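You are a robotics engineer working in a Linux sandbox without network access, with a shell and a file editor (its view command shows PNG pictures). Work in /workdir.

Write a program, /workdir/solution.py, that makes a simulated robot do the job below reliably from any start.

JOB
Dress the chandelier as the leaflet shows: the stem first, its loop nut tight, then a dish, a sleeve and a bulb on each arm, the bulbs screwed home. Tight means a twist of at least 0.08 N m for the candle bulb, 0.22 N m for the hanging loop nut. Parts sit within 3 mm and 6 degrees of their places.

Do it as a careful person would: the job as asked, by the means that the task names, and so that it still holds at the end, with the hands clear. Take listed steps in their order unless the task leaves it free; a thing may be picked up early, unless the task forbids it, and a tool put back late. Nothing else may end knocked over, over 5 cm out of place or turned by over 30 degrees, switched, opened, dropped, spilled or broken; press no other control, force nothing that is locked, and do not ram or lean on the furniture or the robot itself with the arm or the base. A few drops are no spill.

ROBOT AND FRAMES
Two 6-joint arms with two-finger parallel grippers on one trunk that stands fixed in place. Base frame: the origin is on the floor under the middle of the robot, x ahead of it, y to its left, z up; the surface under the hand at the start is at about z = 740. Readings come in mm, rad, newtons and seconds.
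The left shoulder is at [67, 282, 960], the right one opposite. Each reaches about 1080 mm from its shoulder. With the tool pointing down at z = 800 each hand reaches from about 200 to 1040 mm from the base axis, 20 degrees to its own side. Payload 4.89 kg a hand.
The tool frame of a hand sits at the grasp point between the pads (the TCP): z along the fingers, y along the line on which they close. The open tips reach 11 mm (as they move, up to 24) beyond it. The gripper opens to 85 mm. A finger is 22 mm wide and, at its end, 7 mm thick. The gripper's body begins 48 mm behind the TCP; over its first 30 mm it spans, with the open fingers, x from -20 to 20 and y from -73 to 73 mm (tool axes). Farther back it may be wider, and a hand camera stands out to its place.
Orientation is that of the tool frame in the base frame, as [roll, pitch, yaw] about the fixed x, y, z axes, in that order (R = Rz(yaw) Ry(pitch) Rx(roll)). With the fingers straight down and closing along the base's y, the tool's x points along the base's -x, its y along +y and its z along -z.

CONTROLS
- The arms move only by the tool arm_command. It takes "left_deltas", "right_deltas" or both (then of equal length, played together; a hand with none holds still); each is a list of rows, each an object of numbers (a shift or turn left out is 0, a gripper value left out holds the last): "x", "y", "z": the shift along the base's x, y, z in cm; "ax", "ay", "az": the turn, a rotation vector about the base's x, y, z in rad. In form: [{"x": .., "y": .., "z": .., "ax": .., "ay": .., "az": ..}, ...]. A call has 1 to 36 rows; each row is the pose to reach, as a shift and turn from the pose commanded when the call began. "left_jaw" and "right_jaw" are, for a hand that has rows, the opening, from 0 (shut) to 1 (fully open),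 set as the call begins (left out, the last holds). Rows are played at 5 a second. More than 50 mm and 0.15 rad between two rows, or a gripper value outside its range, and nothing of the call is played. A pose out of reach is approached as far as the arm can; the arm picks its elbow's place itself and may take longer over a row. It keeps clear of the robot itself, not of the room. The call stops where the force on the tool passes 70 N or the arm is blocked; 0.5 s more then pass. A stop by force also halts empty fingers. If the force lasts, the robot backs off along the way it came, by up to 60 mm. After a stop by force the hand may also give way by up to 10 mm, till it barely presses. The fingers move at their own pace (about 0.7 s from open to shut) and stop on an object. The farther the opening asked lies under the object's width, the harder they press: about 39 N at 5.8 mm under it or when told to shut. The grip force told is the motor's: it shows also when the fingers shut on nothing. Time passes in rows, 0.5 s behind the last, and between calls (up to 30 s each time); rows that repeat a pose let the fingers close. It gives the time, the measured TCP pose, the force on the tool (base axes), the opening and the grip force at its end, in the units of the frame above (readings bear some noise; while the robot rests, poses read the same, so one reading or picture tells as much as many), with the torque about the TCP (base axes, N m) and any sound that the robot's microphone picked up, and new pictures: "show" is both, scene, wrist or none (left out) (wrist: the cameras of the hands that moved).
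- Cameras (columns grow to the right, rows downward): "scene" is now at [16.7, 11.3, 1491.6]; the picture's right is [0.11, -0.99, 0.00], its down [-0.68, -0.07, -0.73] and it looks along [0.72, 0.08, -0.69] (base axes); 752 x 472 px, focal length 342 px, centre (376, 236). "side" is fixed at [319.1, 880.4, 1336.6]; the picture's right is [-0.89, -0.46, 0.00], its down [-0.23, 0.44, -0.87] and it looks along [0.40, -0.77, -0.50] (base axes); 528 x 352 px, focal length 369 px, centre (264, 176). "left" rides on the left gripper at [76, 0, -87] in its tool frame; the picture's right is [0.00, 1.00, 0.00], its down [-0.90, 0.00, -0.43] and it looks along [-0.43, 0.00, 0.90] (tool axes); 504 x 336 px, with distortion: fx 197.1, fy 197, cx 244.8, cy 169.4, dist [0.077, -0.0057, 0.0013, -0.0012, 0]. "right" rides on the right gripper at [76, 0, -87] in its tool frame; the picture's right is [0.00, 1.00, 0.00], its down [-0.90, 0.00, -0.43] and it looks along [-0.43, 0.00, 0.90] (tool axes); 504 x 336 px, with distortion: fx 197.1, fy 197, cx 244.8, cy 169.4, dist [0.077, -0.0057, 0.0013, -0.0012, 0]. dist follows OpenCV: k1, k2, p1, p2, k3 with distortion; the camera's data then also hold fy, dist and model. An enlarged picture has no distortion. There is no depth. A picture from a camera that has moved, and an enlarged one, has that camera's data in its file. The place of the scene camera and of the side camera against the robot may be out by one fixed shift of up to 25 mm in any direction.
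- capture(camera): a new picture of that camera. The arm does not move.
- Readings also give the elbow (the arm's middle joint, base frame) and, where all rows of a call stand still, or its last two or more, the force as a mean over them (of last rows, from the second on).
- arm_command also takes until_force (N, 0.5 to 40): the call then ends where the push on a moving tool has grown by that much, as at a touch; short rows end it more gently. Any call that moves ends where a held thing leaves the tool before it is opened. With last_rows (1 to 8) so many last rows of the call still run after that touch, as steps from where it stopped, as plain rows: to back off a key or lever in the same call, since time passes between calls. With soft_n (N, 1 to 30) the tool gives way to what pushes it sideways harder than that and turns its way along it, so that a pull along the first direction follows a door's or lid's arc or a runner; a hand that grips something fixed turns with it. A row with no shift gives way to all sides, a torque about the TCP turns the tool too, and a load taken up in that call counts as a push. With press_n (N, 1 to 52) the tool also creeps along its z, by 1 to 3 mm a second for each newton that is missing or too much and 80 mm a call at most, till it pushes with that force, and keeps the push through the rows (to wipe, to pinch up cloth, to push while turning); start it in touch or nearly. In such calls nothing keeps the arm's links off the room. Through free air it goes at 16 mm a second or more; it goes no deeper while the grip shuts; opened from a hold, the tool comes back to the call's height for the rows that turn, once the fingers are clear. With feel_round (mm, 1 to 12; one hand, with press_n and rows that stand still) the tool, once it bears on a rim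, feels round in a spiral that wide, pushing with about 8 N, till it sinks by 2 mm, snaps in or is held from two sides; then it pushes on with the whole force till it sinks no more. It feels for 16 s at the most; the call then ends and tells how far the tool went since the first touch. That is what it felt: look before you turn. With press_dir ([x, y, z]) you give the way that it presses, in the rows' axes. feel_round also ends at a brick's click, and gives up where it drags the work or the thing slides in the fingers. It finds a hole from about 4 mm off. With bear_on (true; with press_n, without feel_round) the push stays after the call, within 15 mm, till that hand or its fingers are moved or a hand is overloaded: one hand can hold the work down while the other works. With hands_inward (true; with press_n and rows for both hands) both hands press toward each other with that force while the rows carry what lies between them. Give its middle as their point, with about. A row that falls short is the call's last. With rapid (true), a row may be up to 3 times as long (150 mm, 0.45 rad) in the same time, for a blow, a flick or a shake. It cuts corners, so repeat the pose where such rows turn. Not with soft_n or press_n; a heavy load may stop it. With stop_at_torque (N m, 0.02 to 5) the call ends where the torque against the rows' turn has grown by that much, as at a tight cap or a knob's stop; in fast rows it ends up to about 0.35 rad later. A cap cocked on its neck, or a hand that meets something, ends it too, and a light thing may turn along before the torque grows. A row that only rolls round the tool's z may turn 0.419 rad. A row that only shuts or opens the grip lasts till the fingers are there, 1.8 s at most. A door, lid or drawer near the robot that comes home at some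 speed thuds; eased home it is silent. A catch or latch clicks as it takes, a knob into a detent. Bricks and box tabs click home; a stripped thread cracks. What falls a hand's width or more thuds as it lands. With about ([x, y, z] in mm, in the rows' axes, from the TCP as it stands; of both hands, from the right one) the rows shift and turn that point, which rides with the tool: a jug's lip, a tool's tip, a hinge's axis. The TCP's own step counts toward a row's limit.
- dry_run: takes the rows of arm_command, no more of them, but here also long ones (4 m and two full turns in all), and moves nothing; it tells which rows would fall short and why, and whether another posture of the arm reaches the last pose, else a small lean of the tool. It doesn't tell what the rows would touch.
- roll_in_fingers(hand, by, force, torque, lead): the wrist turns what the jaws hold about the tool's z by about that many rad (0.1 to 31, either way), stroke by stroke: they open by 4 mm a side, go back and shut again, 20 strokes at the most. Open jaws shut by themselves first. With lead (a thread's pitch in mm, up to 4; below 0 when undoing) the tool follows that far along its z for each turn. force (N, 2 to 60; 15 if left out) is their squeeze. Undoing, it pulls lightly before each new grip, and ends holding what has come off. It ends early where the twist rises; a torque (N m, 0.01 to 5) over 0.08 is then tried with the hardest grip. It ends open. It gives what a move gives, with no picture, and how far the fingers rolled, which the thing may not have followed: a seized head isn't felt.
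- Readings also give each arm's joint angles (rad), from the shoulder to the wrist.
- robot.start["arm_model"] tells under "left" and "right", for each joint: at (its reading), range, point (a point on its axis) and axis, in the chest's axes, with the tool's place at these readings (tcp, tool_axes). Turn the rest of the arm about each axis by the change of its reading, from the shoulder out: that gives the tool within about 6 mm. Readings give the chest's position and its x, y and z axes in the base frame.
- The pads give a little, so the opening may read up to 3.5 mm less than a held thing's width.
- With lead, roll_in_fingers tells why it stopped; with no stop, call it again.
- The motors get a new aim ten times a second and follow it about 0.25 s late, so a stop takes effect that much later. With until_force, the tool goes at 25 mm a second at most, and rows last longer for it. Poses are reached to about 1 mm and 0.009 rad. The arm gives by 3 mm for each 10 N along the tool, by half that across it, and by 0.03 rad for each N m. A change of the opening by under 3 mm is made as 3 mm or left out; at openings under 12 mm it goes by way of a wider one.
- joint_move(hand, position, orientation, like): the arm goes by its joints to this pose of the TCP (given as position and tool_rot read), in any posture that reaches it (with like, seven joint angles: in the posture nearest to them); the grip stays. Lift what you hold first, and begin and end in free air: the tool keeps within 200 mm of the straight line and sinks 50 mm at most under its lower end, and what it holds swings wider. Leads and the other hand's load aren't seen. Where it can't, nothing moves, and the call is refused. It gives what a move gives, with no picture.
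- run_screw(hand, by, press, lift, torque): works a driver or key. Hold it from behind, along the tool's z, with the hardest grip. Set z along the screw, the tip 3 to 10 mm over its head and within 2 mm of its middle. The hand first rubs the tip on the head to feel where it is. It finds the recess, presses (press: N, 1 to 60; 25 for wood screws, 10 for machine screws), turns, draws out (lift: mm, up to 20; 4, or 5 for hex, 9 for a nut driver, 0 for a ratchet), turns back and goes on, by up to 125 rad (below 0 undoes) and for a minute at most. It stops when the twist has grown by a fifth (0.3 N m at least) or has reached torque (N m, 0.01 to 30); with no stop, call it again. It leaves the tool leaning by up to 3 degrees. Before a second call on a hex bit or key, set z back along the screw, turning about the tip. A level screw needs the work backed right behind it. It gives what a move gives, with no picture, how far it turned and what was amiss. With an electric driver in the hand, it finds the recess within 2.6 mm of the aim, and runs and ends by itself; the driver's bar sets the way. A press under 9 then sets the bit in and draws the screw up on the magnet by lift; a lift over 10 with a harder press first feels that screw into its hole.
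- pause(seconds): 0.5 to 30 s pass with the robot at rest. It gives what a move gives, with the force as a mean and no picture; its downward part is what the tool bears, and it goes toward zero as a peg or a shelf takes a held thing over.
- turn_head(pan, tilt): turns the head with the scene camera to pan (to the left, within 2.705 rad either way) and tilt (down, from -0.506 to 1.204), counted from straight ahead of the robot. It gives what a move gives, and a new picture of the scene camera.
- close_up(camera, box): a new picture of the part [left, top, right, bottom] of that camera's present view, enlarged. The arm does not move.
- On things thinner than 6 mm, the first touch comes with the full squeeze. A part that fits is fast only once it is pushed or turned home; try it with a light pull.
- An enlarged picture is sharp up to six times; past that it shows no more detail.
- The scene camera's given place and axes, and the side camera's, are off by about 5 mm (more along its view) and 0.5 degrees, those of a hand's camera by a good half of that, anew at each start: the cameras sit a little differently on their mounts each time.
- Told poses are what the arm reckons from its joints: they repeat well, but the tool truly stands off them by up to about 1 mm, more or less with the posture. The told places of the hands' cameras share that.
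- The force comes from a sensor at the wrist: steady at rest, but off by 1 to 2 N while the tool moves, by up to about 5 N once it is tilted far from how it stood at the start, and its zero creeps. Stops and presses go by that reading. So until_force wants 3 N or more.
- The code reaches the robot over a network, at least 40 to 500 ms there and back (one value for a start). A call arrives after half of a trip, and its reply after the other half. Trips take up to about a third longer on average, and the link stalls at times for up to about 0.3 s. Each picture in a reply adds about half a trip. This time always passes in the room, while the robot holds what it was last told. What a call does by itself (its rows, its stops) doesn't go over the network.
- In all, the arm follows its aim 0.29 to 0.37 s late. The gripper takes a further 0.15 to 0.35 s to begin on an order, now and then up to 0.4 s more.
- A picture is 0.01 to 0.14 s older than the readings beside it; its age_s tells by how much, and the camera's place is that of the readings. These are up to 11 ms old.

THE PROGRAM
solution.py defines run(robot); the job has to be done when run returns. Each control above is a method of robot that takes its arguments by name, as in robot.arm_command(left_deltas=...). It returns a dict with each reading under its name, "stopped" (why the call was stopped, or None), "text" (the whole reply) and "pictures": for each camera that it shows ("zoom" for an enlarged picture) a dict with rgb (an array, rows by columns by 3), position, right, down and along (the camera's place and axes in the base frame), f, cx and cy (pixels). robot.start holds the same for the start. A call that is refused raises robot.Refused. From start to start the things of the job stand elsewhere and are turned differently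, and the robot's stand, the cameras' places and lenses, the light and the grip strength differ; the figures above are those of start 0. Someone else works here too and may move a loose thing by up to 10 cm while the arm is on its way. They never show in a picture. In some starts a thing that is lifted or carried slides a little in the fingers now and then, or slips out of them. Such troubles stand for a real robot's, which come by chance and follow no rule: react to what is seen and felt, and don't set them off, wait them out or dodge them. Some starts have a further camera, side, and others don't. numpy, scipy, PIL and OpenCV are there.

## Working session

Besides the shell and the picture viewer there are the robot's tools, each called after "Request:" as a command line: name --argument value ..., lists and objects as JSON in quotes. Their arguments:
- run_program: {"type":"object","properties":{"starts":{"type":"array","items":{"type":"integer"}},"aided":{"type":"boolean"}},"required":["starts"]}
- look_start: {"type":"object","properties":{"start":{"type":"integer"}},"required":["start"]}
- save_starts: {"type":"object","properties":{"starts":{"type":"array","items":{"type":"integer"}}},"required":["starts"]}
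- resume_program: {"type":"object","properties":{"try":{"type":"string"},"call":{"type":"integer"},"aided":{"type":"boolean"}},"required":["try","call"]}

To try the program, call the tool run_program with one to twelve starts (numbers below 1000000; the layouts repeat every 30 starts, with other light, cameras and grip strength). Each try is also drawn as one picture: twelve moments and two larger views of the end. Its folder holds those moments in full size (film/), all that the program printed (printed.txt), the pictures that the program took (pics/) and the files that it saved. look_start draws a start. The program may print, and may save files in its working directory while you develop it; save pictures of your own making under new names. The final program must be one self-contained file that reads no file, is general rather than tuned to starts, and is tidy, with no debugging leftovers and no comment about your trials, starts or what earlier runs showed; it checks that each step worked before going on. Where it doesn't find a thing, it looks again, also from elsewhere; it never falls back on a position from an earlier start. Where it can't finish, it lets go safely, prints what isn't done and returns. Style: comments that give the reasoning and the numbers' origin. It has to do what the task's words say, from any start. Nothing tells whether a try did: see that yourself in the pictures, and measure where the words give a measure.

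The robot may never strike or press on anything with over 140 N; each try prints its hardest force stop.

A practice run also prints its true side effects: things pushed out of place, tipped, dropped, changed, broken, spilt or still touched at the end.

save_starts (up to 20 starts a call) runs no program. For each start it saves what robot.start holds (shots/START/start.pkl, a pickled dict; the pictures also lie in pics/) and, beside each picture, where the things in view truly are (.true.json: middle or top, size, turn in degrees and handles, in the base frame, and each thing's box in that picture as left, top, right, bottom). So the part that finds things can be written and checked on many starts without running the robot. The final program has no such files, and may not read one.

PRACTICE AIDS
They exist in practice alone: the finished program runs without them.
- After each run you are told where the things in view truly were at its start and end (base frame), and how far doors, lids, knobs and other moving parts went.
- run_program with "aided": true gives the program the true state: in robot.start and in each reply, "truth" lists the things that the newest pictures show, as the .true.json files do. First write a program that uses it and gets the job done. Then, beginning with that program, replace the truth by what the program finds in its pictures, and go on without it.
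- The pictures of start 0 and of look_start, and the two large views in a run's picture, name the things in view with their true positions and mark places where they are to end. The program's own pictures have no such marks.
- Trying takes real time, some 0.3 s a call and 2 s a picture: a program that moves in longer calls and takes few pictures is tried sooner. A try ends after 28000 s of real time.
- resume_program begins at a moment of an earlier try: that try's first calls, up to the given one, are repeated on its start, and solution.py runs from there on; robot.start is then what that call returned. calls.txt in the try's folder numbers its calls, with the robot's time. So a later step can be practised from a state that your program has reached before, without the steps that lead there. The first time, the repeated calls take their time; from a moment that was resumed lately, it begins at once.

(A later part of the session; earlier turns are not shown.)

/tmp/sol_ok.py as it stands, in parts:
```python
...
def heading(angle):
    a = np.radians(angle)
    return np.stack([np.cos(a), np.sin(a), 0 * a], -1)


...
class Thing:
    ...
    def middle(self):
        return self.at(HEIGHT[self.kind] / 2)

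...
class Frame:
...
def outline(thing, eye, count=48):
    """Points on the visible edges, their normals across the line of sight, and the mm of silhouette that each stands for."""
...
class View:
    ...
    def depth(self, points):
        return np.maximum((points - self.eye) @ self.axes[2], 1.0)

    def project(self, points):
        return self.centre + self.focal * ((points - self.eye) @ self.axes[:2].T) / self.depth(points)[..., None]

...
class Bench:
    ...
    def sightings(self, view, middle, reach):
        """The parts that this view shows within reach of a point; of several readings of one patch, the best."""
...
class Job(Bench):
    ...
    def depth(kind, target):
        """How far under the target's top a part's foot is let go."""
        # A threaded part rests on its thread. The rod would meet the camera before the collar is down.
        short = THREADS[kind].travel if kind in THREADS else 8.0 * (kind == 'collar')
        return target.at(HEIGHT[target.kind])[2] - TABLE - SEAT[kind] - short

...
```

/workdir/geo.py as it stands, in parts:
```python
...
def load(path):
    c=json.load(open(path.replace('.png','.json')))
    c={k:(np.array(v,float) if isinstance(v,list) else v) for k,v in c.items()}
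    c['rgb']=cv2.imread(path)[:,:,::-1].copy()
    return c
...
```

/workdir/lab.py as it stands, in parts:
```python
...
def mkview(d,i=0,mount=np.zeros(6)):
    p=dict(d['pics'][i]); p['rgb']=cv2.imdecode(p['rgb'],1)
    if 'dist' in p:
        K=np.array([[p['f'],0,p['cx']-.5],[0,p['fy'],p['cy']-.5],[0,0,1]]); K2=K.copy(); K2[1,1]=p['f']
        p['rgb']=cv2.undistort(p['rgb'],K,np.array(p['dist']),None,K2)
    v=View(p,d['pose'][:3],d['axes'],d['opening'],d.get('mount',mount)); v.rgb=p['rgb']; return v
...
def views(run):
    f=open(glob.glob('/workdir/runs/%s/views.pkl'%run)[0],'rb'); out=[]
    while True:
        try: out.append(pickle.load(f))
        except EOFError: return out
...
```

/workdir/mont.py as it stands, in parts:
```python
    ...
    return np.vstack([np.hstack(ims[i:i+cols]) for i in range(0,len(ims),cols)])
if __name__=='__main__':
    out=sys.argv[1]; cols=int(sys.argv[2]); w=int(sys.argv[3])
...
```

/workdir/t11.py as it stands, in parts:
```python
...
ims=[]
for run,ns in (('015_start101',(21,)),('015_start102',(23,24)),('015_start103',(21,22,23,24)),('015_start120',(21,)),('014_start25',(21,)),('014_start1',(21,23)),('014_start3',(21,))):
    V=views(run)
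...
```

```bash
cd /workdir; for s in 5 10; do echo == $s; grep -E "^[0-9]+ " runs/017_start$s/printed.txt | awk '/CK 05/{exit} {print}' | grep -vE "parts|calib|== CK|DROPPED|is not in the fingers| down | after " | cut -c1-170; done
```

```text
== 5
38 plan collar[ 711.6 -117.5  739.9] s0.69 right [30. 35.] [0. 0.] 11.70
71 shut 9 collar[ 712.1 -117.4  740.3] s0.86 [-0.1 -0.4 -0. ] w 0.00 20.8
78 inspect 10 [bulb[ 888.9 -231.7  743.9] s0.78, collar[690.2 -21.  739.4] s0.76, crown[ 817.3 -110.   740. ] s0.66]
78 plan collar[690.2 -21.  739.4] s0.76 left [-40.  35.] [0. 0.] 9.70
101 shut 11 collar[690.  -20.6 739.8] s0.75 [0.4 0.4 0.4] w 43.30 25.3
117 inspect 12 [crown[ 817.2 -110.2  739.9] s0.72, collar[681.6 -21.8 739.8] s0.56]
117 plan collar[681.6 -21.8 739.8] s0.56 right [40. 35.] [-16.1  19.2] 10.95
132 shut 13 collar[681.3 -21.2 740.1] s0.80 [0.2 0.1 0.6] w 42.80 25.8
138 beside 14 az 70.00 12.00 held [-0.5  1.2  1.6] [-0.6 -0. ] 0.77 0.77 target [-0.1  0.6] 0.75 w 42.80
150 plan vase[ 727.6 -285.1  739.7] s0.76 right [15. 35.] [0. 0.] 11.70
163 shut 16 vase[ 727.6 -284.4  740.2] s0.65 [-0.1 -0.1  0.5] w 53.50 25.3
172 inspect 17 [bead[ 792.7 -411.4  740.2] s0.91, bulb[ 888.4 -295.6  744.3] s0.88, bulb[ 888.4 -359.5  744. ] s0.87, bulb[ 888.6 -231.9  744.2] s0.86, nut[ 804.7 -342.4 
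172 move out [vase[ 770.7 -275.   772. ] s0.66 ax[51.1 16.9]] -0.27
172 plan vase[ 770.7 -275.   772. ] s0.66 ax[51.1 16.9] right [200.  15.] [0. 0.] -0.27
195 shut 18 vase[ 771.1 -273.9  772.4] s0.68 ax[51.4 16.1] [ 0.2  0.2 -0.2] w 53.50 25.4
215 inspect 19 [bead[ 792.9 -411.2  740.2] s0.91, bulb[ 888.5 -359.3  744. ] s0.88, bulb[ 888.6 -295.4  744.3] s0.88, bulb[ 888.6 -231.7  744.3] s0.86, nut[ 804.9 -342.2 
215 plan vase[ 746.6 -276.2  773.1] s0.62 ax[-47.8 -24.7] right [205. -50.] [0. 0.] 6.55
229 not there 20 [vase[ 712.6 -296.8  766.1] s0.56 ax[45.9 34.2]]
229 plan vase[ 712.6 -296.8  766.1] s0.56 ax[45.9 34.2] right [ 35. -45.] [0. 0.] 8.24
241 not there 21 [vase[ 747.2 -274.4  773.4] s0.72 ax[-46.7 -26.9]]
241 plan vase[ 747.2 -274.4  773.4] s0.72 ax[-46.7 -26.9] right [210. -50.] [0. 0.] 6.55
266 shut 22 vase[ 744.4 -276.5  773. ] s0.62 ax[-47.7 -25. ] [0.5 0.5 0.4] w 53.50 25.5
275 beside 23 az 70.00 12.00 held [-1.6  1.4 -1.5] [1.5 0.2] 0.86 0.86 target [-0.2  0.4] 0.78 w 53.50
293 plan bead[ 792.9 -411.2  740.2] s0.91 right [10. 35.] [0. 0.] 11.70
305 shut 25 bead[ 793.2 -410.6  740.4] s0.80 [0.2 0.1 0.5] w 40.30 25.5
315 inspect 26 [bulb[ 889.1 -359.   744.4] s0.96, bulb[ 889.2 -295.5  744.5] s0.88, bulb[ 949.3 -327.1  744.1] s0.86, bulb[ 889.6 -231.1  744.1] s0.86, bead[ 845.8 -459.3
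315 plan bead[ 845.8 -459.3  740. ] s0.82 right [ 5. 35.] [0. 0.] 11.70
333 shut 27 bead[ 845.5 -459.3  740.6] s0.78 [ 0.5  0.1 -0.2] w 39.70 25.5
340 beside 28 az 50.00 12.00 held [-0.3  1.   1.5] [-0.2  0.3] 0.83 0.83 target [-0.1  0.4] 0.74 w 39.70
349 plan crown[ 817.7 -110.   740. ] s0.78 right [35. 35.] [0. 0.] 11.70
362 shut 30 crown[ 816.8 -109.   740. ] s0.85 [0.3 0.3 0.4] w 54.40 25.9
371 inspect 31 [crown[ 814.  -108.5  739.8] s0.52]
371 plan crown[ 814.  -108.5  739.8] s0.52 right [40. 35.] [0. 0.] 11.70
385 shut 32 crown[ 813.6 -108.2  740. ] s0.86 [ 0.1 -0.5  0. ] w 54.40 25.8
390 beside 33 az 50.00 12.00 held [-0.5  0.9  0.3] [-0.4 -0.3] 0.65 0.65 target [-0.2  0.5] 0.70 w 54.40
398 plan nut[ 805.8 -341.3  739.9] s0.81 loop-35 right [290.  35.] [0. 0.] 9.70
417 shut 35 nut[ 805.1 -341.1  740. ] s0.76 loop145 [0.1 0.1 0.6] w 27.50 26.3
434 inspect 36 [bulb[ 888.6 -295.5  744.3] s0.97, bulb[ 888.4 -359.4  744.2] s0.96, bulb[ 888.5 -232.1  744.4] s0.89, bulb[ 948.  -327.6  744.2] s0.88, bulb[ 948.6 -263.7
434 plan nut[ 798.6 -292.6  740. ] s0.63 loop120 right [85. 35.] [0. 0.] 11.70
442 not there 37 [nut[ 779.7 -277.3  740. ] s0.44 loop27]
442 plan nut[ 779.7 -277.3  740. ] s0.44 loop27 right [15. 35.] [0. 0.] 11.70
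450 not there 38 [nut[ 798.7 -292.1  740. ] s0.53 loop109]
450 plan nut[ 798.7 -292.1  740. ] s0.53 loop109 right [75. 35.] [0. 0.] 11.70
458 not there 39 []
466 inspect 40 [bulb[ 888.8 -295.5  744.1] s0.97, bulb[ 888.8 -359.3  744. ] s0.96, bulb[ 888.9 -231.8  744.4] s0.95, bulb[ 948.5 -327.5  744.1] s0.87, bulb[ 948.7 -263.8
466 plan nut[ 798.7 -292.5  740. ] s0.53 loop161 right [15. 35.] [0. 0.] 11.70
483 shut 41 nut[ 798.6 -292.   740. ] s0.41 loop-17 [ 0.3 -0.2  1.2] w 31.30 24.3
489 beside 42 az 50.00 12.00 held [3.1 4.3 0.5] [0.  0.3] 0.49 0.49 target [-0.2  0.2] 0.65 w 31.30
513 feel 0.01 [ 0.4 -3.4] [-1.9 -2.6  5.9] None t: 513.2
517 beside 43 az 50.00 12.00 held [3.2 1.8 0.1] [-0.1 -0. ] 0.39 0.39 target [0.  0.6] 0.66 w 31.30
542 feel 0.41 [-0.2 -2.7] [ 0.1 -0.7  6.5] None t: 542.3
548 beside 44 az 50.00 12.00 held [3.4 1.1 0.4] [-0.3  0.1] 0.44 0.44 target [-0.1  0.6] 0.65 w 31.30
572 feel 1.34 [0.8 0.7] [-1.4  1.4  7.1] None t: 572.7
576 TROUBLE the nut does not go on [[[830.1  19.  996.1  49.2  35. ], 31.30, None]]
590 inspect 45 [bulb[ 888.7 -295.1  744.1] s0.97, bulb[ 888.7 -358.9  744.1] s0.95, bulb[ 888.9 -231.3  744.4] s0.95, bulb[ 948.3 -327.1  744.1] s0.88, bulb[ 948.4 -263.4
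590 plan nut[ 803.5 -295.3  753.3] s0.45 ax[-51.8  24.5] loop244 right [155. -35.] [0. 0.] 6.82
602 anew 46 nut[ 786.7 -287.2  758.2] s0.51 ax[ 50.9 -19.4] loop429 -0.95 True 12
602 move out [nut[ 786.7 -287.2  758.2] s0.51 ax[ 50.9 -19.4] loop429] 12.00
602 plan nut[ 786.7 -287.2  758.2] s0.51 ax[ 50.9 -19.4] loop429 right [340.  15.] [0. 0.] 12.00
614 anew 47 nut[ 794.8 -291.6  740. ] s0.54 loop-4 -0.31 True 12
614 plan nut[ 794.8 -291.6  740. ] s0.54 loop-4 right [15. 35.] [0. 0.] 11.70
639 shut 48 nut[ 793.1 -290.1  740. ] s0.49 loop174 [-0.1  0.  -0.1] w 31.50 26.0
645 beside 49 az 50.00 12.00 held [-1.6  1.2 -0.1] [ 0.4 -0.8] 0.42 0.42 target [-0.2  0.6] 0.67 w 31.50
670 feel -0.10 [-3.1  1.2] [-0.1 -1.6  4.9] None t: 670.2
674 beside 50 az 50.00 12.00 held [ -2.9   0.2 -12.2] [ 1.2 -0.6] 0.48 0.39 target [-0.4  0.5] 0.63 w 31.30
684 beside 51 az 50.00 12.00 held [-1.  -1.9 -0.6] [6.9 7.2] 0.52 0.37 target [-0.2  0.3] 0.68 w 31.30
692 TROUBLE the nut does not go on [[[ 835.8   19.9 1006.9   49.9   44.8], 31.30, None]]
706 inspect 52 [bulb[ 888.6 -295.2  744.4] s0.97, bulb[ 888.7 -231.4  744.3] s0.95, bulb[ 888.4 -358.9  744.1] s0.91, bulb[ 948.4 -327.2  744. ] s0.86, bulb[ 948.5 -263.4
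706 plan nut[ 768.3 -286.7  740. ] s0.41 loop178 right [15. 35.] [0. 0.] 11.70
713 not there 53 [nut[ 791.5 -290.   739.9] s0.50 loop48]
713 plan nut[ 791.5 -290.   739.9] s0.50 loop48 right [15. 35.] [0. 0.] 11.70
718 anew 54 nut[ 801.4 -292.1  753.9] s0.41 ax[-55.  16.] loop253 0.00 False 12
718 plan nut[ 801.4 -292.1  753.9] s0.41 ax[-55.  16.] loop253 right [165. -35.] [0. 0.] 6.82
729 anew 55 nut[ 783.5 -288.1  758.3] s0.47 ax[53.9 -7.9] loop81 -0.94 True 12
729 move out [nut[ 783.5 -288.1  758.3] s0.47 ax[53.9 -7.9] loop81] 12.00
729 plan nut[ 783.5 -288.1  758.3] s0.47 ax[53.9 -7.9] loop81 right [170.   0.] [0. 0.] 12.00
736 anew 56 nut[ 801.9 -292.   753.7] s0.43 ax[-54.9  16.3] loop253 -0.94 True 12
736 plan nut[ 801.9 -292.   753.7] s0.43 ax[-54.9  16.3] loop253 right [165. -35.] [0. 0.] 6.82
743 anew 57 nut[ 783.3 -288.1  758.2] s0.48 ax[53.9 -8.1] loop81 -0.94 True 12
743 move out [nut[ 783.3 -288.1  758.2] s0.48 ax[53.9 -8.1] loop81] 12.00
743 plan nut[ 783.3 -288.1  758.2] s0.48 ax[53.9 -8.1] loop81 right [170.   0.] [0. 0.] 12.00
750 anew 58 nut[ 801.8 -292.3  753.7] s0.44 ax[-54.9  16.4] loop253 -0.94 True 12
750 plan nut[ 801.8 -292.3  753.7] s0.44 ax[-54.9  16.4] loop253 right [165. -35.] [0. 0.] 6.82
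757 anew 59 nut[ 783.5 -288.2  758.3] s0.47 ax[53.8 -8.4] loop81 -0.94 True 12
757 move out [nut[ 783.5 -288.2  758.3] s0.47 ax[53.8 -8.4] loop81] 12.00
757 plan nut[ 783.5 -288.2  758.3] s0.47 ax[53.8 -8.4] loop81 right [170.   0.] [0. 0.] 12.00
764 anew 60 nut[ 802.6 -292.3  753.6] s0.43 ax[-54.9  16.4] loop253 -0.94 True 12
764 TROUBLE the nut could not be taken []
764 plan nut[ 802.6 -292.3  753.6] s0.43 ax[-54.9  16.4] loop253 right [165. -35.] [0. 0.] 6.82
771 anew 61 nut[ 783.2 -288.3  758.3] s0.45 ax[54.  -7.4] loop82 -0.94 True 12
771 move out [nut[ 783.2 -288.3  758.3] s0.45 ax[54.  -7.4] loop82] 12.00
771 plan nut[ 783.2 -288.3  758.3] s0.45 ax[54.  -7.4] loop82 right [170.   0.] [0. 0.] 12.00
778 anew 62 nut[ 801.7 -292.5  753.7] s0.43 ax[-54.8  16.8] loop252 -0.94 True 12
778 plan nut[ 801.7 -292.5  753.7] s0.43 ax[-54.8  16.8] loop252 right [165. -35.] [0. 0.] 6.82
785 anew 63 nut[ 783.5 -287.9  758.2] s0.46 ax[53.9 -8.2] loop81 -0.94 True 12
785 move out [nut[ 783.5 -287.9  758.2] s0.46 ax[53.9 -8.2] loop81] 12.00
785 plan nut[ 783.5 -287.9  758.2] s0.46 ax[53.9 -8.2] loop81 right [170.   0.] [0. 0.] 12.00
792 anew 64 nut[ 802.2 -292.3  753.7] s0.43 ax[-55.   16.2] loop253 -0.94 True 12
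792 plan nut[ 802.2 -292.3  753.7] s0.43 ax[-55.   16.2] loop253 right [165. -35.] [0. 0.] 6.82
800 anew 65 nut[ 783.7 -288.2  758.2] s0.47 ax[53.9 -7.7] loop81 -0.94 True 12
800 move out [nut[ 783.7 -288.2  758.2] s0.47 ax[53.9 -7.7] loop81] 12.00
800 plan nut[ 783.7 -288.2  758.2] s0.47 ax[53.9 -7.7] loop81 right [170.   0.] [0. 0.] 12.00
807 anew 66 nut[ 802.3 -292.4  753.6] s0.44 ax[-54.8  16.6] loop253 -0.94 True 12
807 plan nut[ 802.3 -292.4  753.6] s0.44 ax[-54.8  16.6] loop253 right [165. -35.] [0. 0.] 6.82
813 anew 67 nut[ 783.7 -288.1  758.2] s0.48 ax[53.9 -7.9] loop81 -0.94 True 12
813 move out [nut[ 783.7 -288.1  758.2] s0.48 ax[53.9 -7.9] loop81] 12.00
813 plan nut[ 783.7 -288.1  758.2] s0.48 ax[53.9 -7.9] loop81 right [170.   0.] [0. 0.] 12.00
821 not there 68 [nut[ 767.9 -284.9  739.9] s0.45 loop129]
821 TROUBLE the nut could not be taken []
821 plan nut[ 767.9 -284.9  739.9] s0.45 loop129 right [95. 35.] [0. 0.] 11.70
829 not there 69 [nut[ 791.5 -289.6  740. ] s0.48 loop50]
829 plan nut[ 791.5 -289.6  740. ] s0.48 loop50 right [15. 35.] [0. 0.] 11.70
837 anew 70 nut[ 801.7 -292.   753.9] s0.42 ax[-55.  16.] loop253 0.00 False 12
837 plan nut[ 801.7 -292.   753.9] s0.42 ax[-55.  16.] loop253 right [165. -35.] [0. 0.] 6.82
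848 anew 71 nut[ 783.2 -288.   758.3] s0.47 ax[53.9 -8.1] loop81 -0.94 True 12
848 move out [nut[ 783.2 -288.   758.3] s0.47 ax[53.9 -8.1] loop81] 12.00
848 plan nut[ 783.2 -288.   758.3] s0.47 ax[53.9 -8.1] loop81 right [170.   0.] [0. 0.] 12.00
855 anew 72 nut[ 802.1 -292.1  753.7] s0.44 ax[-55.   16.1] loop253 -0.94 True 12
855 plan nut[ 802.1 -292.1  753.7] s0.44 ax[-55.   16.1] loop253 right [165. -35.] [0. 0.] 6.82
863 anew 73 nut[ 783.2 -287.7  758.2] s0.46 ax[54.  -7.6] loop81 -0.94 True 12
863 move out [nut[ 783.2 -287.7  758.2] s0.46 ax[54.  -7.6] loop81] 12.00
863 plan nut[ 783.2 -287.7  758.2] s0.46 ax[54.  -7.6] loop81 right [170.   0.] [0. 0.] 12.00
870 anew 74 nut[ 801.8 -292.3  753.7] s0.44 ax[-54.8  16.7] loop253 -0.94 True 12
870 plan nut[ 801.8 -292.3  753.7] s0.44 ax[-54.8  16.7] loop253 right [165. -35.] [0. 0.] 6.82
878 anew 75 nut[ 783.5 -288.1  758.2] s0.47 ax[53.9 -8. ] loop81 -0.94 True 12
878 move out [nut[ 783.5 -288.1  758.2] s0.47 ax[53.9 -8. ] loop81] 12.00
878 plan nut[ 783.5 -288.1  758.2] s0.47 ax[53.9 -8. ] loop81 right [170.   0.] [0. 0.] 12.00
884 not there 76 [nut[ 801.3 -292.1  753.8] s0.44 ax[-54.9  16.4] loop253]
884 TROUBLE the nut could not be taken []
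884 FAILED nut the nut could not be taken
== 10
41 plan collar[ 802.1 -177.2  739.8] s0.89 right [25. 35.] [0. 0.] 11.70
75 shut 9 collar[ 802.3 -177.   739.8] s0.72 [-0.2 -0.3  0.2] w 42.20 37.4
85 inspect 10 [bulb[ 949.7 -262.2  744.2] s0.85, collar[ 802.5 -178.2  739.8] s0.47]
85 plan collar[ 802.5 -178.2  739.8] s0.47 right [25. 35.] [0. 0.] 11.70
103 shut 11 collar[ 803.2 -177.9  739.8] s0.74 [-0.2 -0.1  0.3] w 41.90 37.4
109 beside 12 az 70.00 12.00 held [0.7 0.3 1. ] [-0.1 -0. ] 0.74 0.74 target [0.1 0.6] 0.71 w 41.90
122 plan vase[ 680.3 -270.9  739.7] s0.73 right [15. 35.] [0. 0.] 11.70
135 shut 14 vase[ 681.6 -270.9  740.3] s0.66 [ 0.2 -0.3  0. ] w 52.80 37.2
145 inspect 15 [bulb[ 889.7 -357.9  743.9] s0.82, nut[ 794.2 -344.6  739.7] s0.80 loop106, crown[ 712.5 -119.9  740.3] s0.62, vase[ 736.9 -273.5  772.4] s0.61 ax[53.7 -3.
145 move out [vase[ 736.9 -273.5  772.4] s0.61 ax[53.7 -3.5]] 12.00
145 plan vase[ 736.9 -273.5  772.4] s0.61 ax[53.7 -3.5] right [175.   0.] [0. 0.] 12.00
169 shut 16 vase[ 738.1 -273.4  772.7] s0.56 ax[53.7 -3.7] [-0.3  0.5  0.1] w 53.50 37.8
189 inspect 17 [bulb[ 949.6 -262.   744.1] s0.84, vase[ 821.2 -167.2  773.1] s0.59 ax[-46.3 -27.4]]
189 plan vase[ 821.2 -167.2  773.1] s0.59 ax[-46.3 -27.4] left [-150.  -50.] [0. 0.] 6.55
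217 shut 18 vase[ 819.3 -169.6  773.4] s0.67 ax[-46.7 -26.9] [0.1 0.2 0.2] w 53.50 37.4
226 beside 19 az -70.00 12.00 held [-0.1 -2.1 -1.4] [ 0.5 -0.2] 0.83 0.83 target [ 0.3 -0.8] 0.74 w 53.50
241 plan bead[ 683.9 -390.9  740.3] s0.71 right [ 5. 35.] [0. 0.] 11.70
257 shut 21 bead[ 684.1 -391.1  740.3] s0.76 [-0.1  0.2  0.1] w 41.60 37.5
266 inspect 22 [bead[ 811.6 -390.7  740.2] s0.86, nut[ 793.5 -343.9  739.8] s0.81 loop110]
266 plan bead[ 811.6 -390.7  740.2] s0.86 right [85. 35.] [0. 0.] 11.70
286 shut 23 bead[ 812.4 -391.1  740.3] s0.76 [-0.3  0.   0.2] w 40.90 37.8
293 beside 24 az 50.00 12.00 held [1.  0.5 1.2] [-0.2 -0.4] 0.83 0.83 target [0.3 0.4] 0.73 w 40.90
303 plan crown[ 712.5 -119.9  740.3] s0.62 right [30. 35.] [0. 0.] 11.70
315 shut 26 crown[ 713.6 -118.9  739.9] s0.63 [ 0.3 -0.2  0.3] w 55.40 37.6
326 inspect 27 [bulb[ 890.1 -230.2  744. ] s0.77, crown[ 775.5 -119.2  739.7] s0.55]
326 plan crown[ 775.5 -119.2  739.7] s0.55 right [35. 35.] [0. 0.] 11.70
342 shut 28 crown[ 776. -119.  740.] s0.63 [ 0.1 -0.   0.5] w 55.40 37.3
347 beside 29 az 50.00 12.00 held [  1.4   0.3 -10.9] [-0.3  0. ] 0.45 0.30 target [0.2 0.7] 0.65 w 55.40
357 beside 30 az 50.00 12.00 held [-0.1  0.2  0.2] [ 0.4 -0.3] 0.43 0.43 target [0.3 0.5] 0.70 w 55.40
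367 beside 31 az 50.00 12.00 held [-0.   0.1  0.5] [ 0.3 -0.8] 0.43 0.43 target [0.2 0.5] 0.67 w 55.40
374 TROUBLE the crown does not go on [[[ 835.3   25.4 1004.4   50.2   34.3], 55.40, None]]
389 inspect 32 [bulb[ 950.  -262.1  743.9] s0.79, crown[ 775.3 -119.8  739.5] s0.63]
389 plan crown[ 775.3 -119.8  739.5] s0.63 right [35. 35.] [0. 0.] 11.70
403 shut 33 crown[ 776.6 -119.1  739.9] s0.64 [-0.3 -0.5  0.4] w 55.40 37.3
409 beside 34 az 50.00 12.00 held [ 0.9 -0.7  0.3] [-0.4 -0.1] 0.42 0.42 target [0.1 0.5] 0.65 w 55.40
417 plan nut[ 794.1 -344.8  739.7] s0.75 loop105 right [70. 35.] [0. 0.] 11.70
430 shut 36 nut[ 793.8 -344.5  739.8] s0.78 loop106 [-0.3 -0.7 -0.5] w 27.70 38.4
441 inspect 37 [bulb[ 889.3 -358.3  744.5] s0.90, bulb[ 889.2 -294.6  744.4] s0.90, bulb[ 948.5 -326.3  744.4] s0.83, bulb[ 888.7 -231.3  744.5] s0.83, bulb[ 948.9 -262.6
441 plan nut[ 758.7 -391.5  739.9] s0.55 loop67 right [35. 35.] [0. 0.] 11.70
459 shut 38 nut[ 759.7 -390.4  740. ] s0.46 loop62 [ 0.2  0.2 -0.1] w 27.70 37.6
466 beside 39 az 50.00 12.00 held [ 1.6  5.1 -0.1] [-0.7  0.3] 0.51 0.51 target [0.2 0.7] 0.61 w 27.70
491 feel 0.31 [-4.2  0. ] [ 2.1 -1.2  5.9] None t: 491.2
496 beside 40 az 50.00 12.00 held [-0.1 -0.4 -0.3] [-0.3  0.5] 0.47 0.47 target [0.4 0.6] 0.59 w 27.70
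521 feel 0.11 [ 2.6 -0.5] [1.  2.3 8.4] None t: 521.2
526 beside 41 az 50.00 12.00 held [ 0.4  0.3 -0. ] [-0.3  0.7] 0.46 0.46 target [0.4 0.8] 0.61 w 27.70
551 feel 0.33 [ 2.9 -0.5] [-0.7  2.2  7.7] None t: 551.4
554 TROUBLE the nut does not go on [[[836.8  19.2 995.7  50.2  35.1], 27.70, None]]
569 inspect 42 [bulb[ 888.8 -358.6  744.6] s0.86, bulb[ 888.6 -231.4  744.4] s0.84, bulb[ 948.4 -326.6  744.3] s0.79, bulb[ 888.4 -295.1  744.7] s0.79, nut[ 760.2 -393.7 
569 plan nut[ 760.2 -393.7  740. ] s0.44 loop179 right [ 5. 35.] [0. 0.] 11.70
577 anew 43 nut[ 760.1 -391.4  740. ] s0.44 loop56 1.00 False 12
577 plan nut[ 760.1 -391.4  740. ] s0.44 loop56 right [25. 35.] [0. 0.] 11.70
594 shut 44 nut[ 760.1 -391.   739.9] s0.48 loop56 [-0.1 -0.3 -0. ] w 27.70 37.5
600 beside 45 az 50.00 12.00 held [1.4 4.7 0.1] [0.  0.1] 0.44 0.44 target [0.2 0.8] 0.58 w 27.70
626 feel 0.03 [-2.7 -0.4] [ 0.6 -1.8  6.7] None t: 626.0
630 beside 46 az 50.00 12.00 held [-0.4 -0.   0.1] [0.1 0.2] 0.49 0.49 target [0.1 0.8] 0.64 w 27.70
655 feel 0.04 [-2.2  1.2] [-0.1 -2.9  6.9] None t: 655.9
660 beside 47 az 50.00 12.00 held [-0.2 -0.4  0.2] [0.1 0.6] 0.44 0.44 target [0.2 0.8] 0.58 w 27.70
686 feel -0.03 [-2.   2.4] [-1.5 -2.7  8.2] None t: 686.0
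689 TROUBLE the nut does not go on [[[832.6  23.1 995.1  49.8  35.3], 27.70, None]]
703 inspect 48 [bulb[ 889.  -358.5  744.6] s0.86, bulb[ 948.6 -326.6  744.4] s0.82, bulb[ 889.1 -231.1  744.3] s0.81, bulb[ 888.8 -295.   744.7] s0.79, nut[ 761.3 -390.4 
703 plan nut[ 761.3 -390.4  739.9] s0.44 loop153 right [ 5. 35.] [0. 0.] 11.70
720 shut 49 nut[ 759.9 -391.2  740. ] s0.46 loop225 [ 0.2 -0.5  0. ] w 27.70 37.7
727 beside 50 az 50.00 12.00 held [ 2.5  4.6 -6.3] [-0.4 -0.1] 0.48 0.39 target [0.2 0.4] 0.58 w 27.70
737 SOUND thud
748 inspect 53 [dish[721.7 182.6 739.9] s0.63]
754 seek 54 []
758 seek 55 [nut[ 862.  -143.5  758.4] s0.72 ax[ 45.7 -29.7] loop417]
758 TROUBLE the nut is not in its place []
758 move out [nut[ 862.  -143.5  758.4] s0.72 ax[ 45.7 -29.7] loop417] 7.52
758 plan nut[ 862.  -143.5  758.4] s0.72 ax[ 45.7 -29.7] loop417 right [145.  15.] [-14.3 -20.5] 7.52
783 shut 56 nut[ 863.6 -143.7  758.1] s0.63 ax[ 46.3 -28.7] loop418 [-0.6  0.1  0.2] w 27.10 37.8
785 TROUBLE there is no place where the nut could be turned [[[ 859.1 -170.3  841.6  145.    15. ], 27.10, None]]
800 inspect 57 [bulb[ 889.9 -230.5  744. ] s0.93, nut[ 864.1 -143.9  758.2] s0.69 ax[ 44.4 -31.6] loop414]
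800 move out [nut[ 864.1 -143.9  758.2] s0.69 ax[ 44.4 -31.6] loop414] 8.30
800 plan nut[ 864.1 -143.9  758.2] s0.69 ax[ 44.4 -31.6] loop414 right [145.  15.] [-14.3 -20.5] 8.30
820 shut 58 nut[ 864.4 -143.1  758.2] s0.61 ax[ 44.5 -31.5] loop414 [ 0.   0.7 -0.1] w 27.70 37.4
822 TROUBLE there is no place where the nut could be turned [[[ 859.6 -170.4  841.5  145.    15. ], 27.70, None]]
822 FAILED nut there is no place where the nut could be turned
```

```bash
cd /workdir && cat mont.py; cat > t13.py <<'EOF'
from lab import *
def crop(v,p,r=45,size=250,things=()):
    c=v.project(np.array(p,float)); k=r*v.focal/v.depth(np.array(p,float)); s=size/(2*k)
    im=cv2.warpAffine(v.rgb[:,:,::-1].copy(),np.array([[s,0,size/2-s*c[0]],[0,s,size/2-s*c[1]]]),(size,size),flags=cv2.INTER_CUBIC)
    for t in things:
        P,N,F=outline(t,v.eye)
        for (u,w),f in zip((v.project(P)-c)*s+size/2,F): cv2.circle(im,(int(u),int(w)),1,(0,255,0) if f else (0,0,255),-1)
    return im
def sheet(ims,n=5):
    ims=ims+[0*ims[0]]*(-len(ims)%n)
    cv2.imwrite('/workdir/v/a.png',np.vstack([np.hstack(ims[i:i+n]) for i in range(0,len(ims),n)]))
if __name__=='__main__':
    ims=[]
    for run,ids,p in (('017_start5',(36,37,38,41,46,47,55,56),(792,-290,752)),('017_start10',(37,38,43),(760,-391,752)),('017_start10',(55,56),(878,-152,752)),('017_start10',(28,26),(776,-119,747)),('014_start25',(22,28,29),(760,-390,752))):
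        V=views(run)
        for i in ids:
            if run=='017_start10' and i==26: p=(713,-119,747)
            im=crop(mkview(V[i]),p); cv2.putText(im,'%s %d'%(run[-2:],i),(4,14),0,.5,(255,255,255),1); ims.append(im)
    sheet(ims)
EOF
python3 t13.py
```

```text
import sys,cv2,numpy as np
def mont(ims,cols,size=None):
    if size is None: size=(ims[0].shape[1],ims[0].shape[0])
    ims=[cv2.resize(i,size,interpolation=cv2.INTER_AREA if i.shape[1]>size[0] else cv2.INTER_CUBIC) for i in ims]
    while len(ims)%cols: ims.append(np.zeros_like(ims[0]))
    return np.vstack([np.hstack(ims[i:i+cols]) for i in range(0,len(ims),cols)])
if __name__=='__main__':
    out=sys.argv[1]; cols=int(sys.argv[2]); w=int(sys.argv[3])
    ims=[cv2.imread(f) for f in sys.argv[4:]]
    h=int(w*ims[0].shape[0]/ims[0].shape[1])
    cv2.imwrite(out,mont(ims,cols,(w,h)))
```

View /workdir/v/a.png

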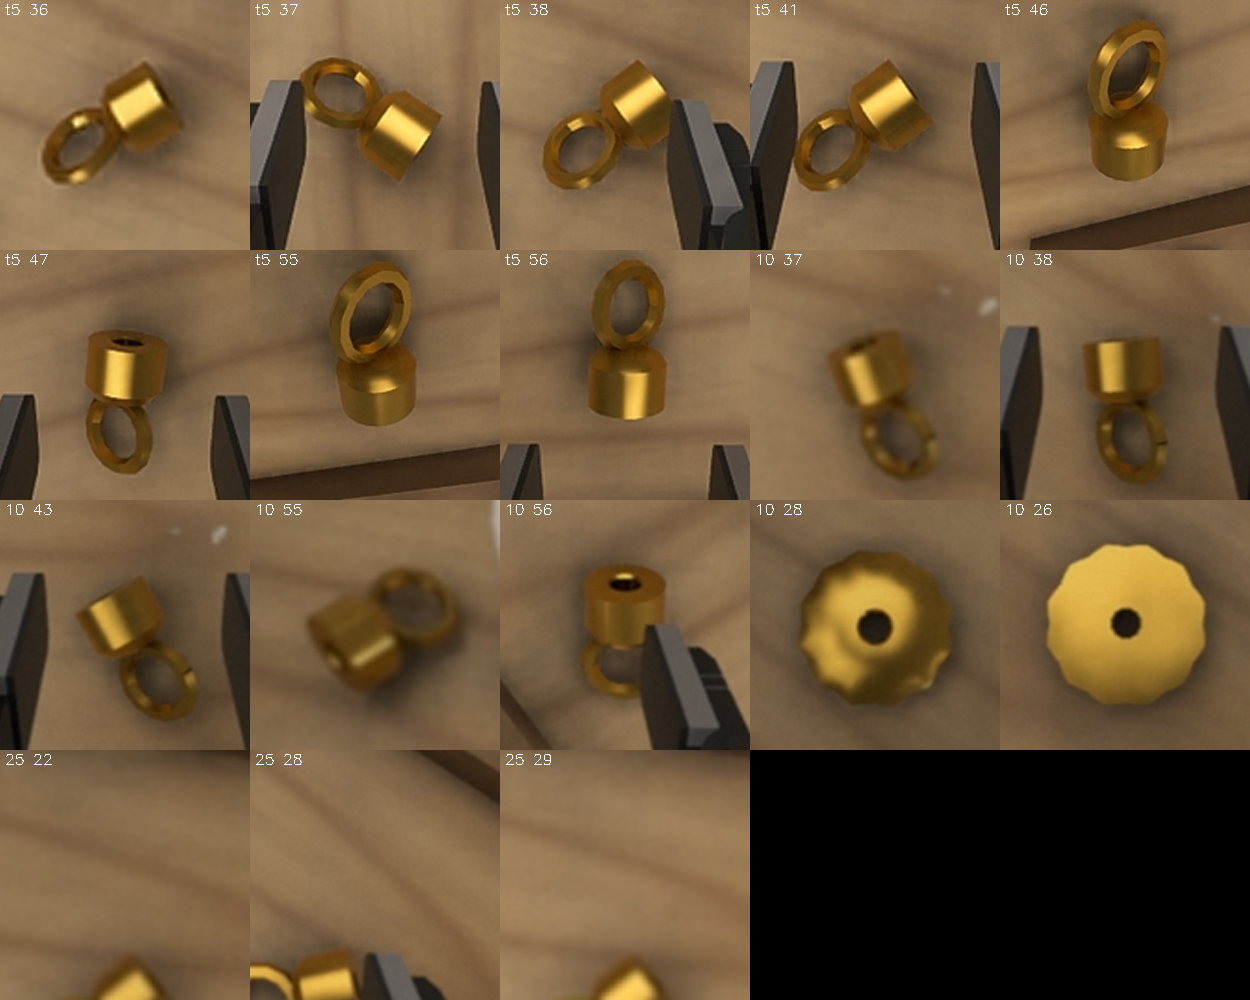

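```bash
cd /workdir && cat > t14.py <<'EOF'
from t13 import *
def bench(run,tag):
    s=pickle.load(open(f'/workdir/runs/{run}/ck_{tag}.pkl','rb'))
    class R: start=s['start']
    def mk(t):
        t=dict(t)
        if 'loop' in t and 'loop' not in Thing.__dataclass_fields__: t['ring']=heading(t.pop('loop'))
        return Thing(**t)
    b=Job(R); b.frame=Frame(**s['frame']); b.loose=list(map(mk,s['loose'])); b.fitted=list(map(mk,s['fitted'])); b.racks=s['racks']; b.places=s['places']; b.fallen=s['fallen']
    for h,d in zip(b.hands,s['hands']): h.mount,h.aim,h.reading=d['mount'],d['aim'],d['reading']
    return b
def show(t): return '%s mid%s brg%d slope%d s%.2f'%(t.kind,t.middle.round(),t.bearing,np.degrees(np.arcsin(t.axis[2])),t.score)
CASES=[('017_start5',93,'sleeve',[(996,416,758),(851,423,753)]),('017_start5',103,'bulb',[(884,-260,776)]),('017_start7',167,'sleeve',[(822,435,762),(825,357,753)]),('017_start7',177,'bulb',[(887,-130,756),(918,-283,776)]),
 ('017_start9',155,'sleeve',[(834,413,753),(948,416,761)]),('017_start9',167,'bulb',[(730,-260,756),(814,-331,756)]),('017_start10',76,'sleeve',[(939,465,758),(971,233,753)]),('017_start10',88,'bulb',[(712,-368,756)])]
if __name__=='__main__':
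  import time
  ims=[]
  for run,i,kind,ps in CASES:
    b=bench(run,'10'); b.fallen={kind}; v=mkview(views(run)[i])
    for p in ps:
        t0=time.time(); f=[t for t in b.sightings(v,np.array(p,float),60) if np.linalg.norm(t.middle-p)<45]
        print(run,i,p,[show(t) for t in f],'%.0fs'%(time.time()-t0))
        im=crop(v,p,70,250,f); cv2.putText(im,'%s %d'%(run[-2:],i),(4,14),0,.5,(255,255,255),1); ims.append(im)
  sheet(ims)
EOF
python3 t14.py
```

```text
017_start5 93 (996, 416, 758) ['sleeve mid[999. 416. 753.] brg-5 slope0 s0.56'] 2s
017_start5 93 (851, 423, 753) ['sleeve mid[850. 422. 754.] brg94 slope0 s0.56'] 2s
017_start5 103 (884, -260, 776) ['bulb mid[ 884. -261.  783.] brg-5 slope11 s0.63', 'bulb mid[ 890. -227.  791.] brg113 slope90 s0.58'] 5s
017_start7 167 (822, 435, 762) ['sleeve mid[824. 436. 762.] brg21 slope0 s0.61'] 2s
017_start7 167 (825, 357, 753) ['sleeve mid[826. 358. 754.] brg118 slope0 s0.68'] 2s
017_start7 177 (887, -130, 756) ['bulb mid[ 883. -127.  758.] brg-46 slope11 s0.61'] 3s
017_start7 177 (918, -283, 776) ['bulb mid[ 951. -263.  791.] brg17 slope89 s0.69', 'bulb mid[ 919. -283.  783.] brg-39 slope12 s0.52'] 6s
017_start9 155 (834, 413, 753) ['sleeve mid[834. 412. 754.] brg4 slope0 s0.58'] 2s
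017_start9 155 (948, 416, 761) ['sleeve mid[947. 415. 762.] brg20 slope0 s0.65', 'sleeve mid[952. 386. 778.] brg173 slope90 s0.63', 'sleeve mid[929. 409. 778.] brg108 slope89 s0.47', 'sleeve mid[952. 400. 754.] brg110 slope0 s0.42', 'sleeve mid[971. 407. 762.] brg110 slope0 s0.41'] 2s
017_start9 167 (730, -260, 756) ['bulb mid[ 732. -264.  758.] brg79 slope12 s0.45', 'bulb mid[ 729. -242.  757.] brg-76 slope0 s0.42'] 2s
017_start9 167 (814, -331, 756) ['bulb mid[ 810. -335.  757.] brg40 slope0 s0.55'] 3s
017_start10 76 (939, 465, 758) ['sleeve mid[939. 467. 754.] brg59 slope0 s0.63'] 2s
017_start10 76 (971, 233, 753) ['sleeve mid[970. 233. 753.] brg99 slope0 s0.70'] 2s
017_start10 88 (712, -368, 756) ['bulb mid[ 710. -365.  758.] brg117 slope12 s0.63'] 3s
```

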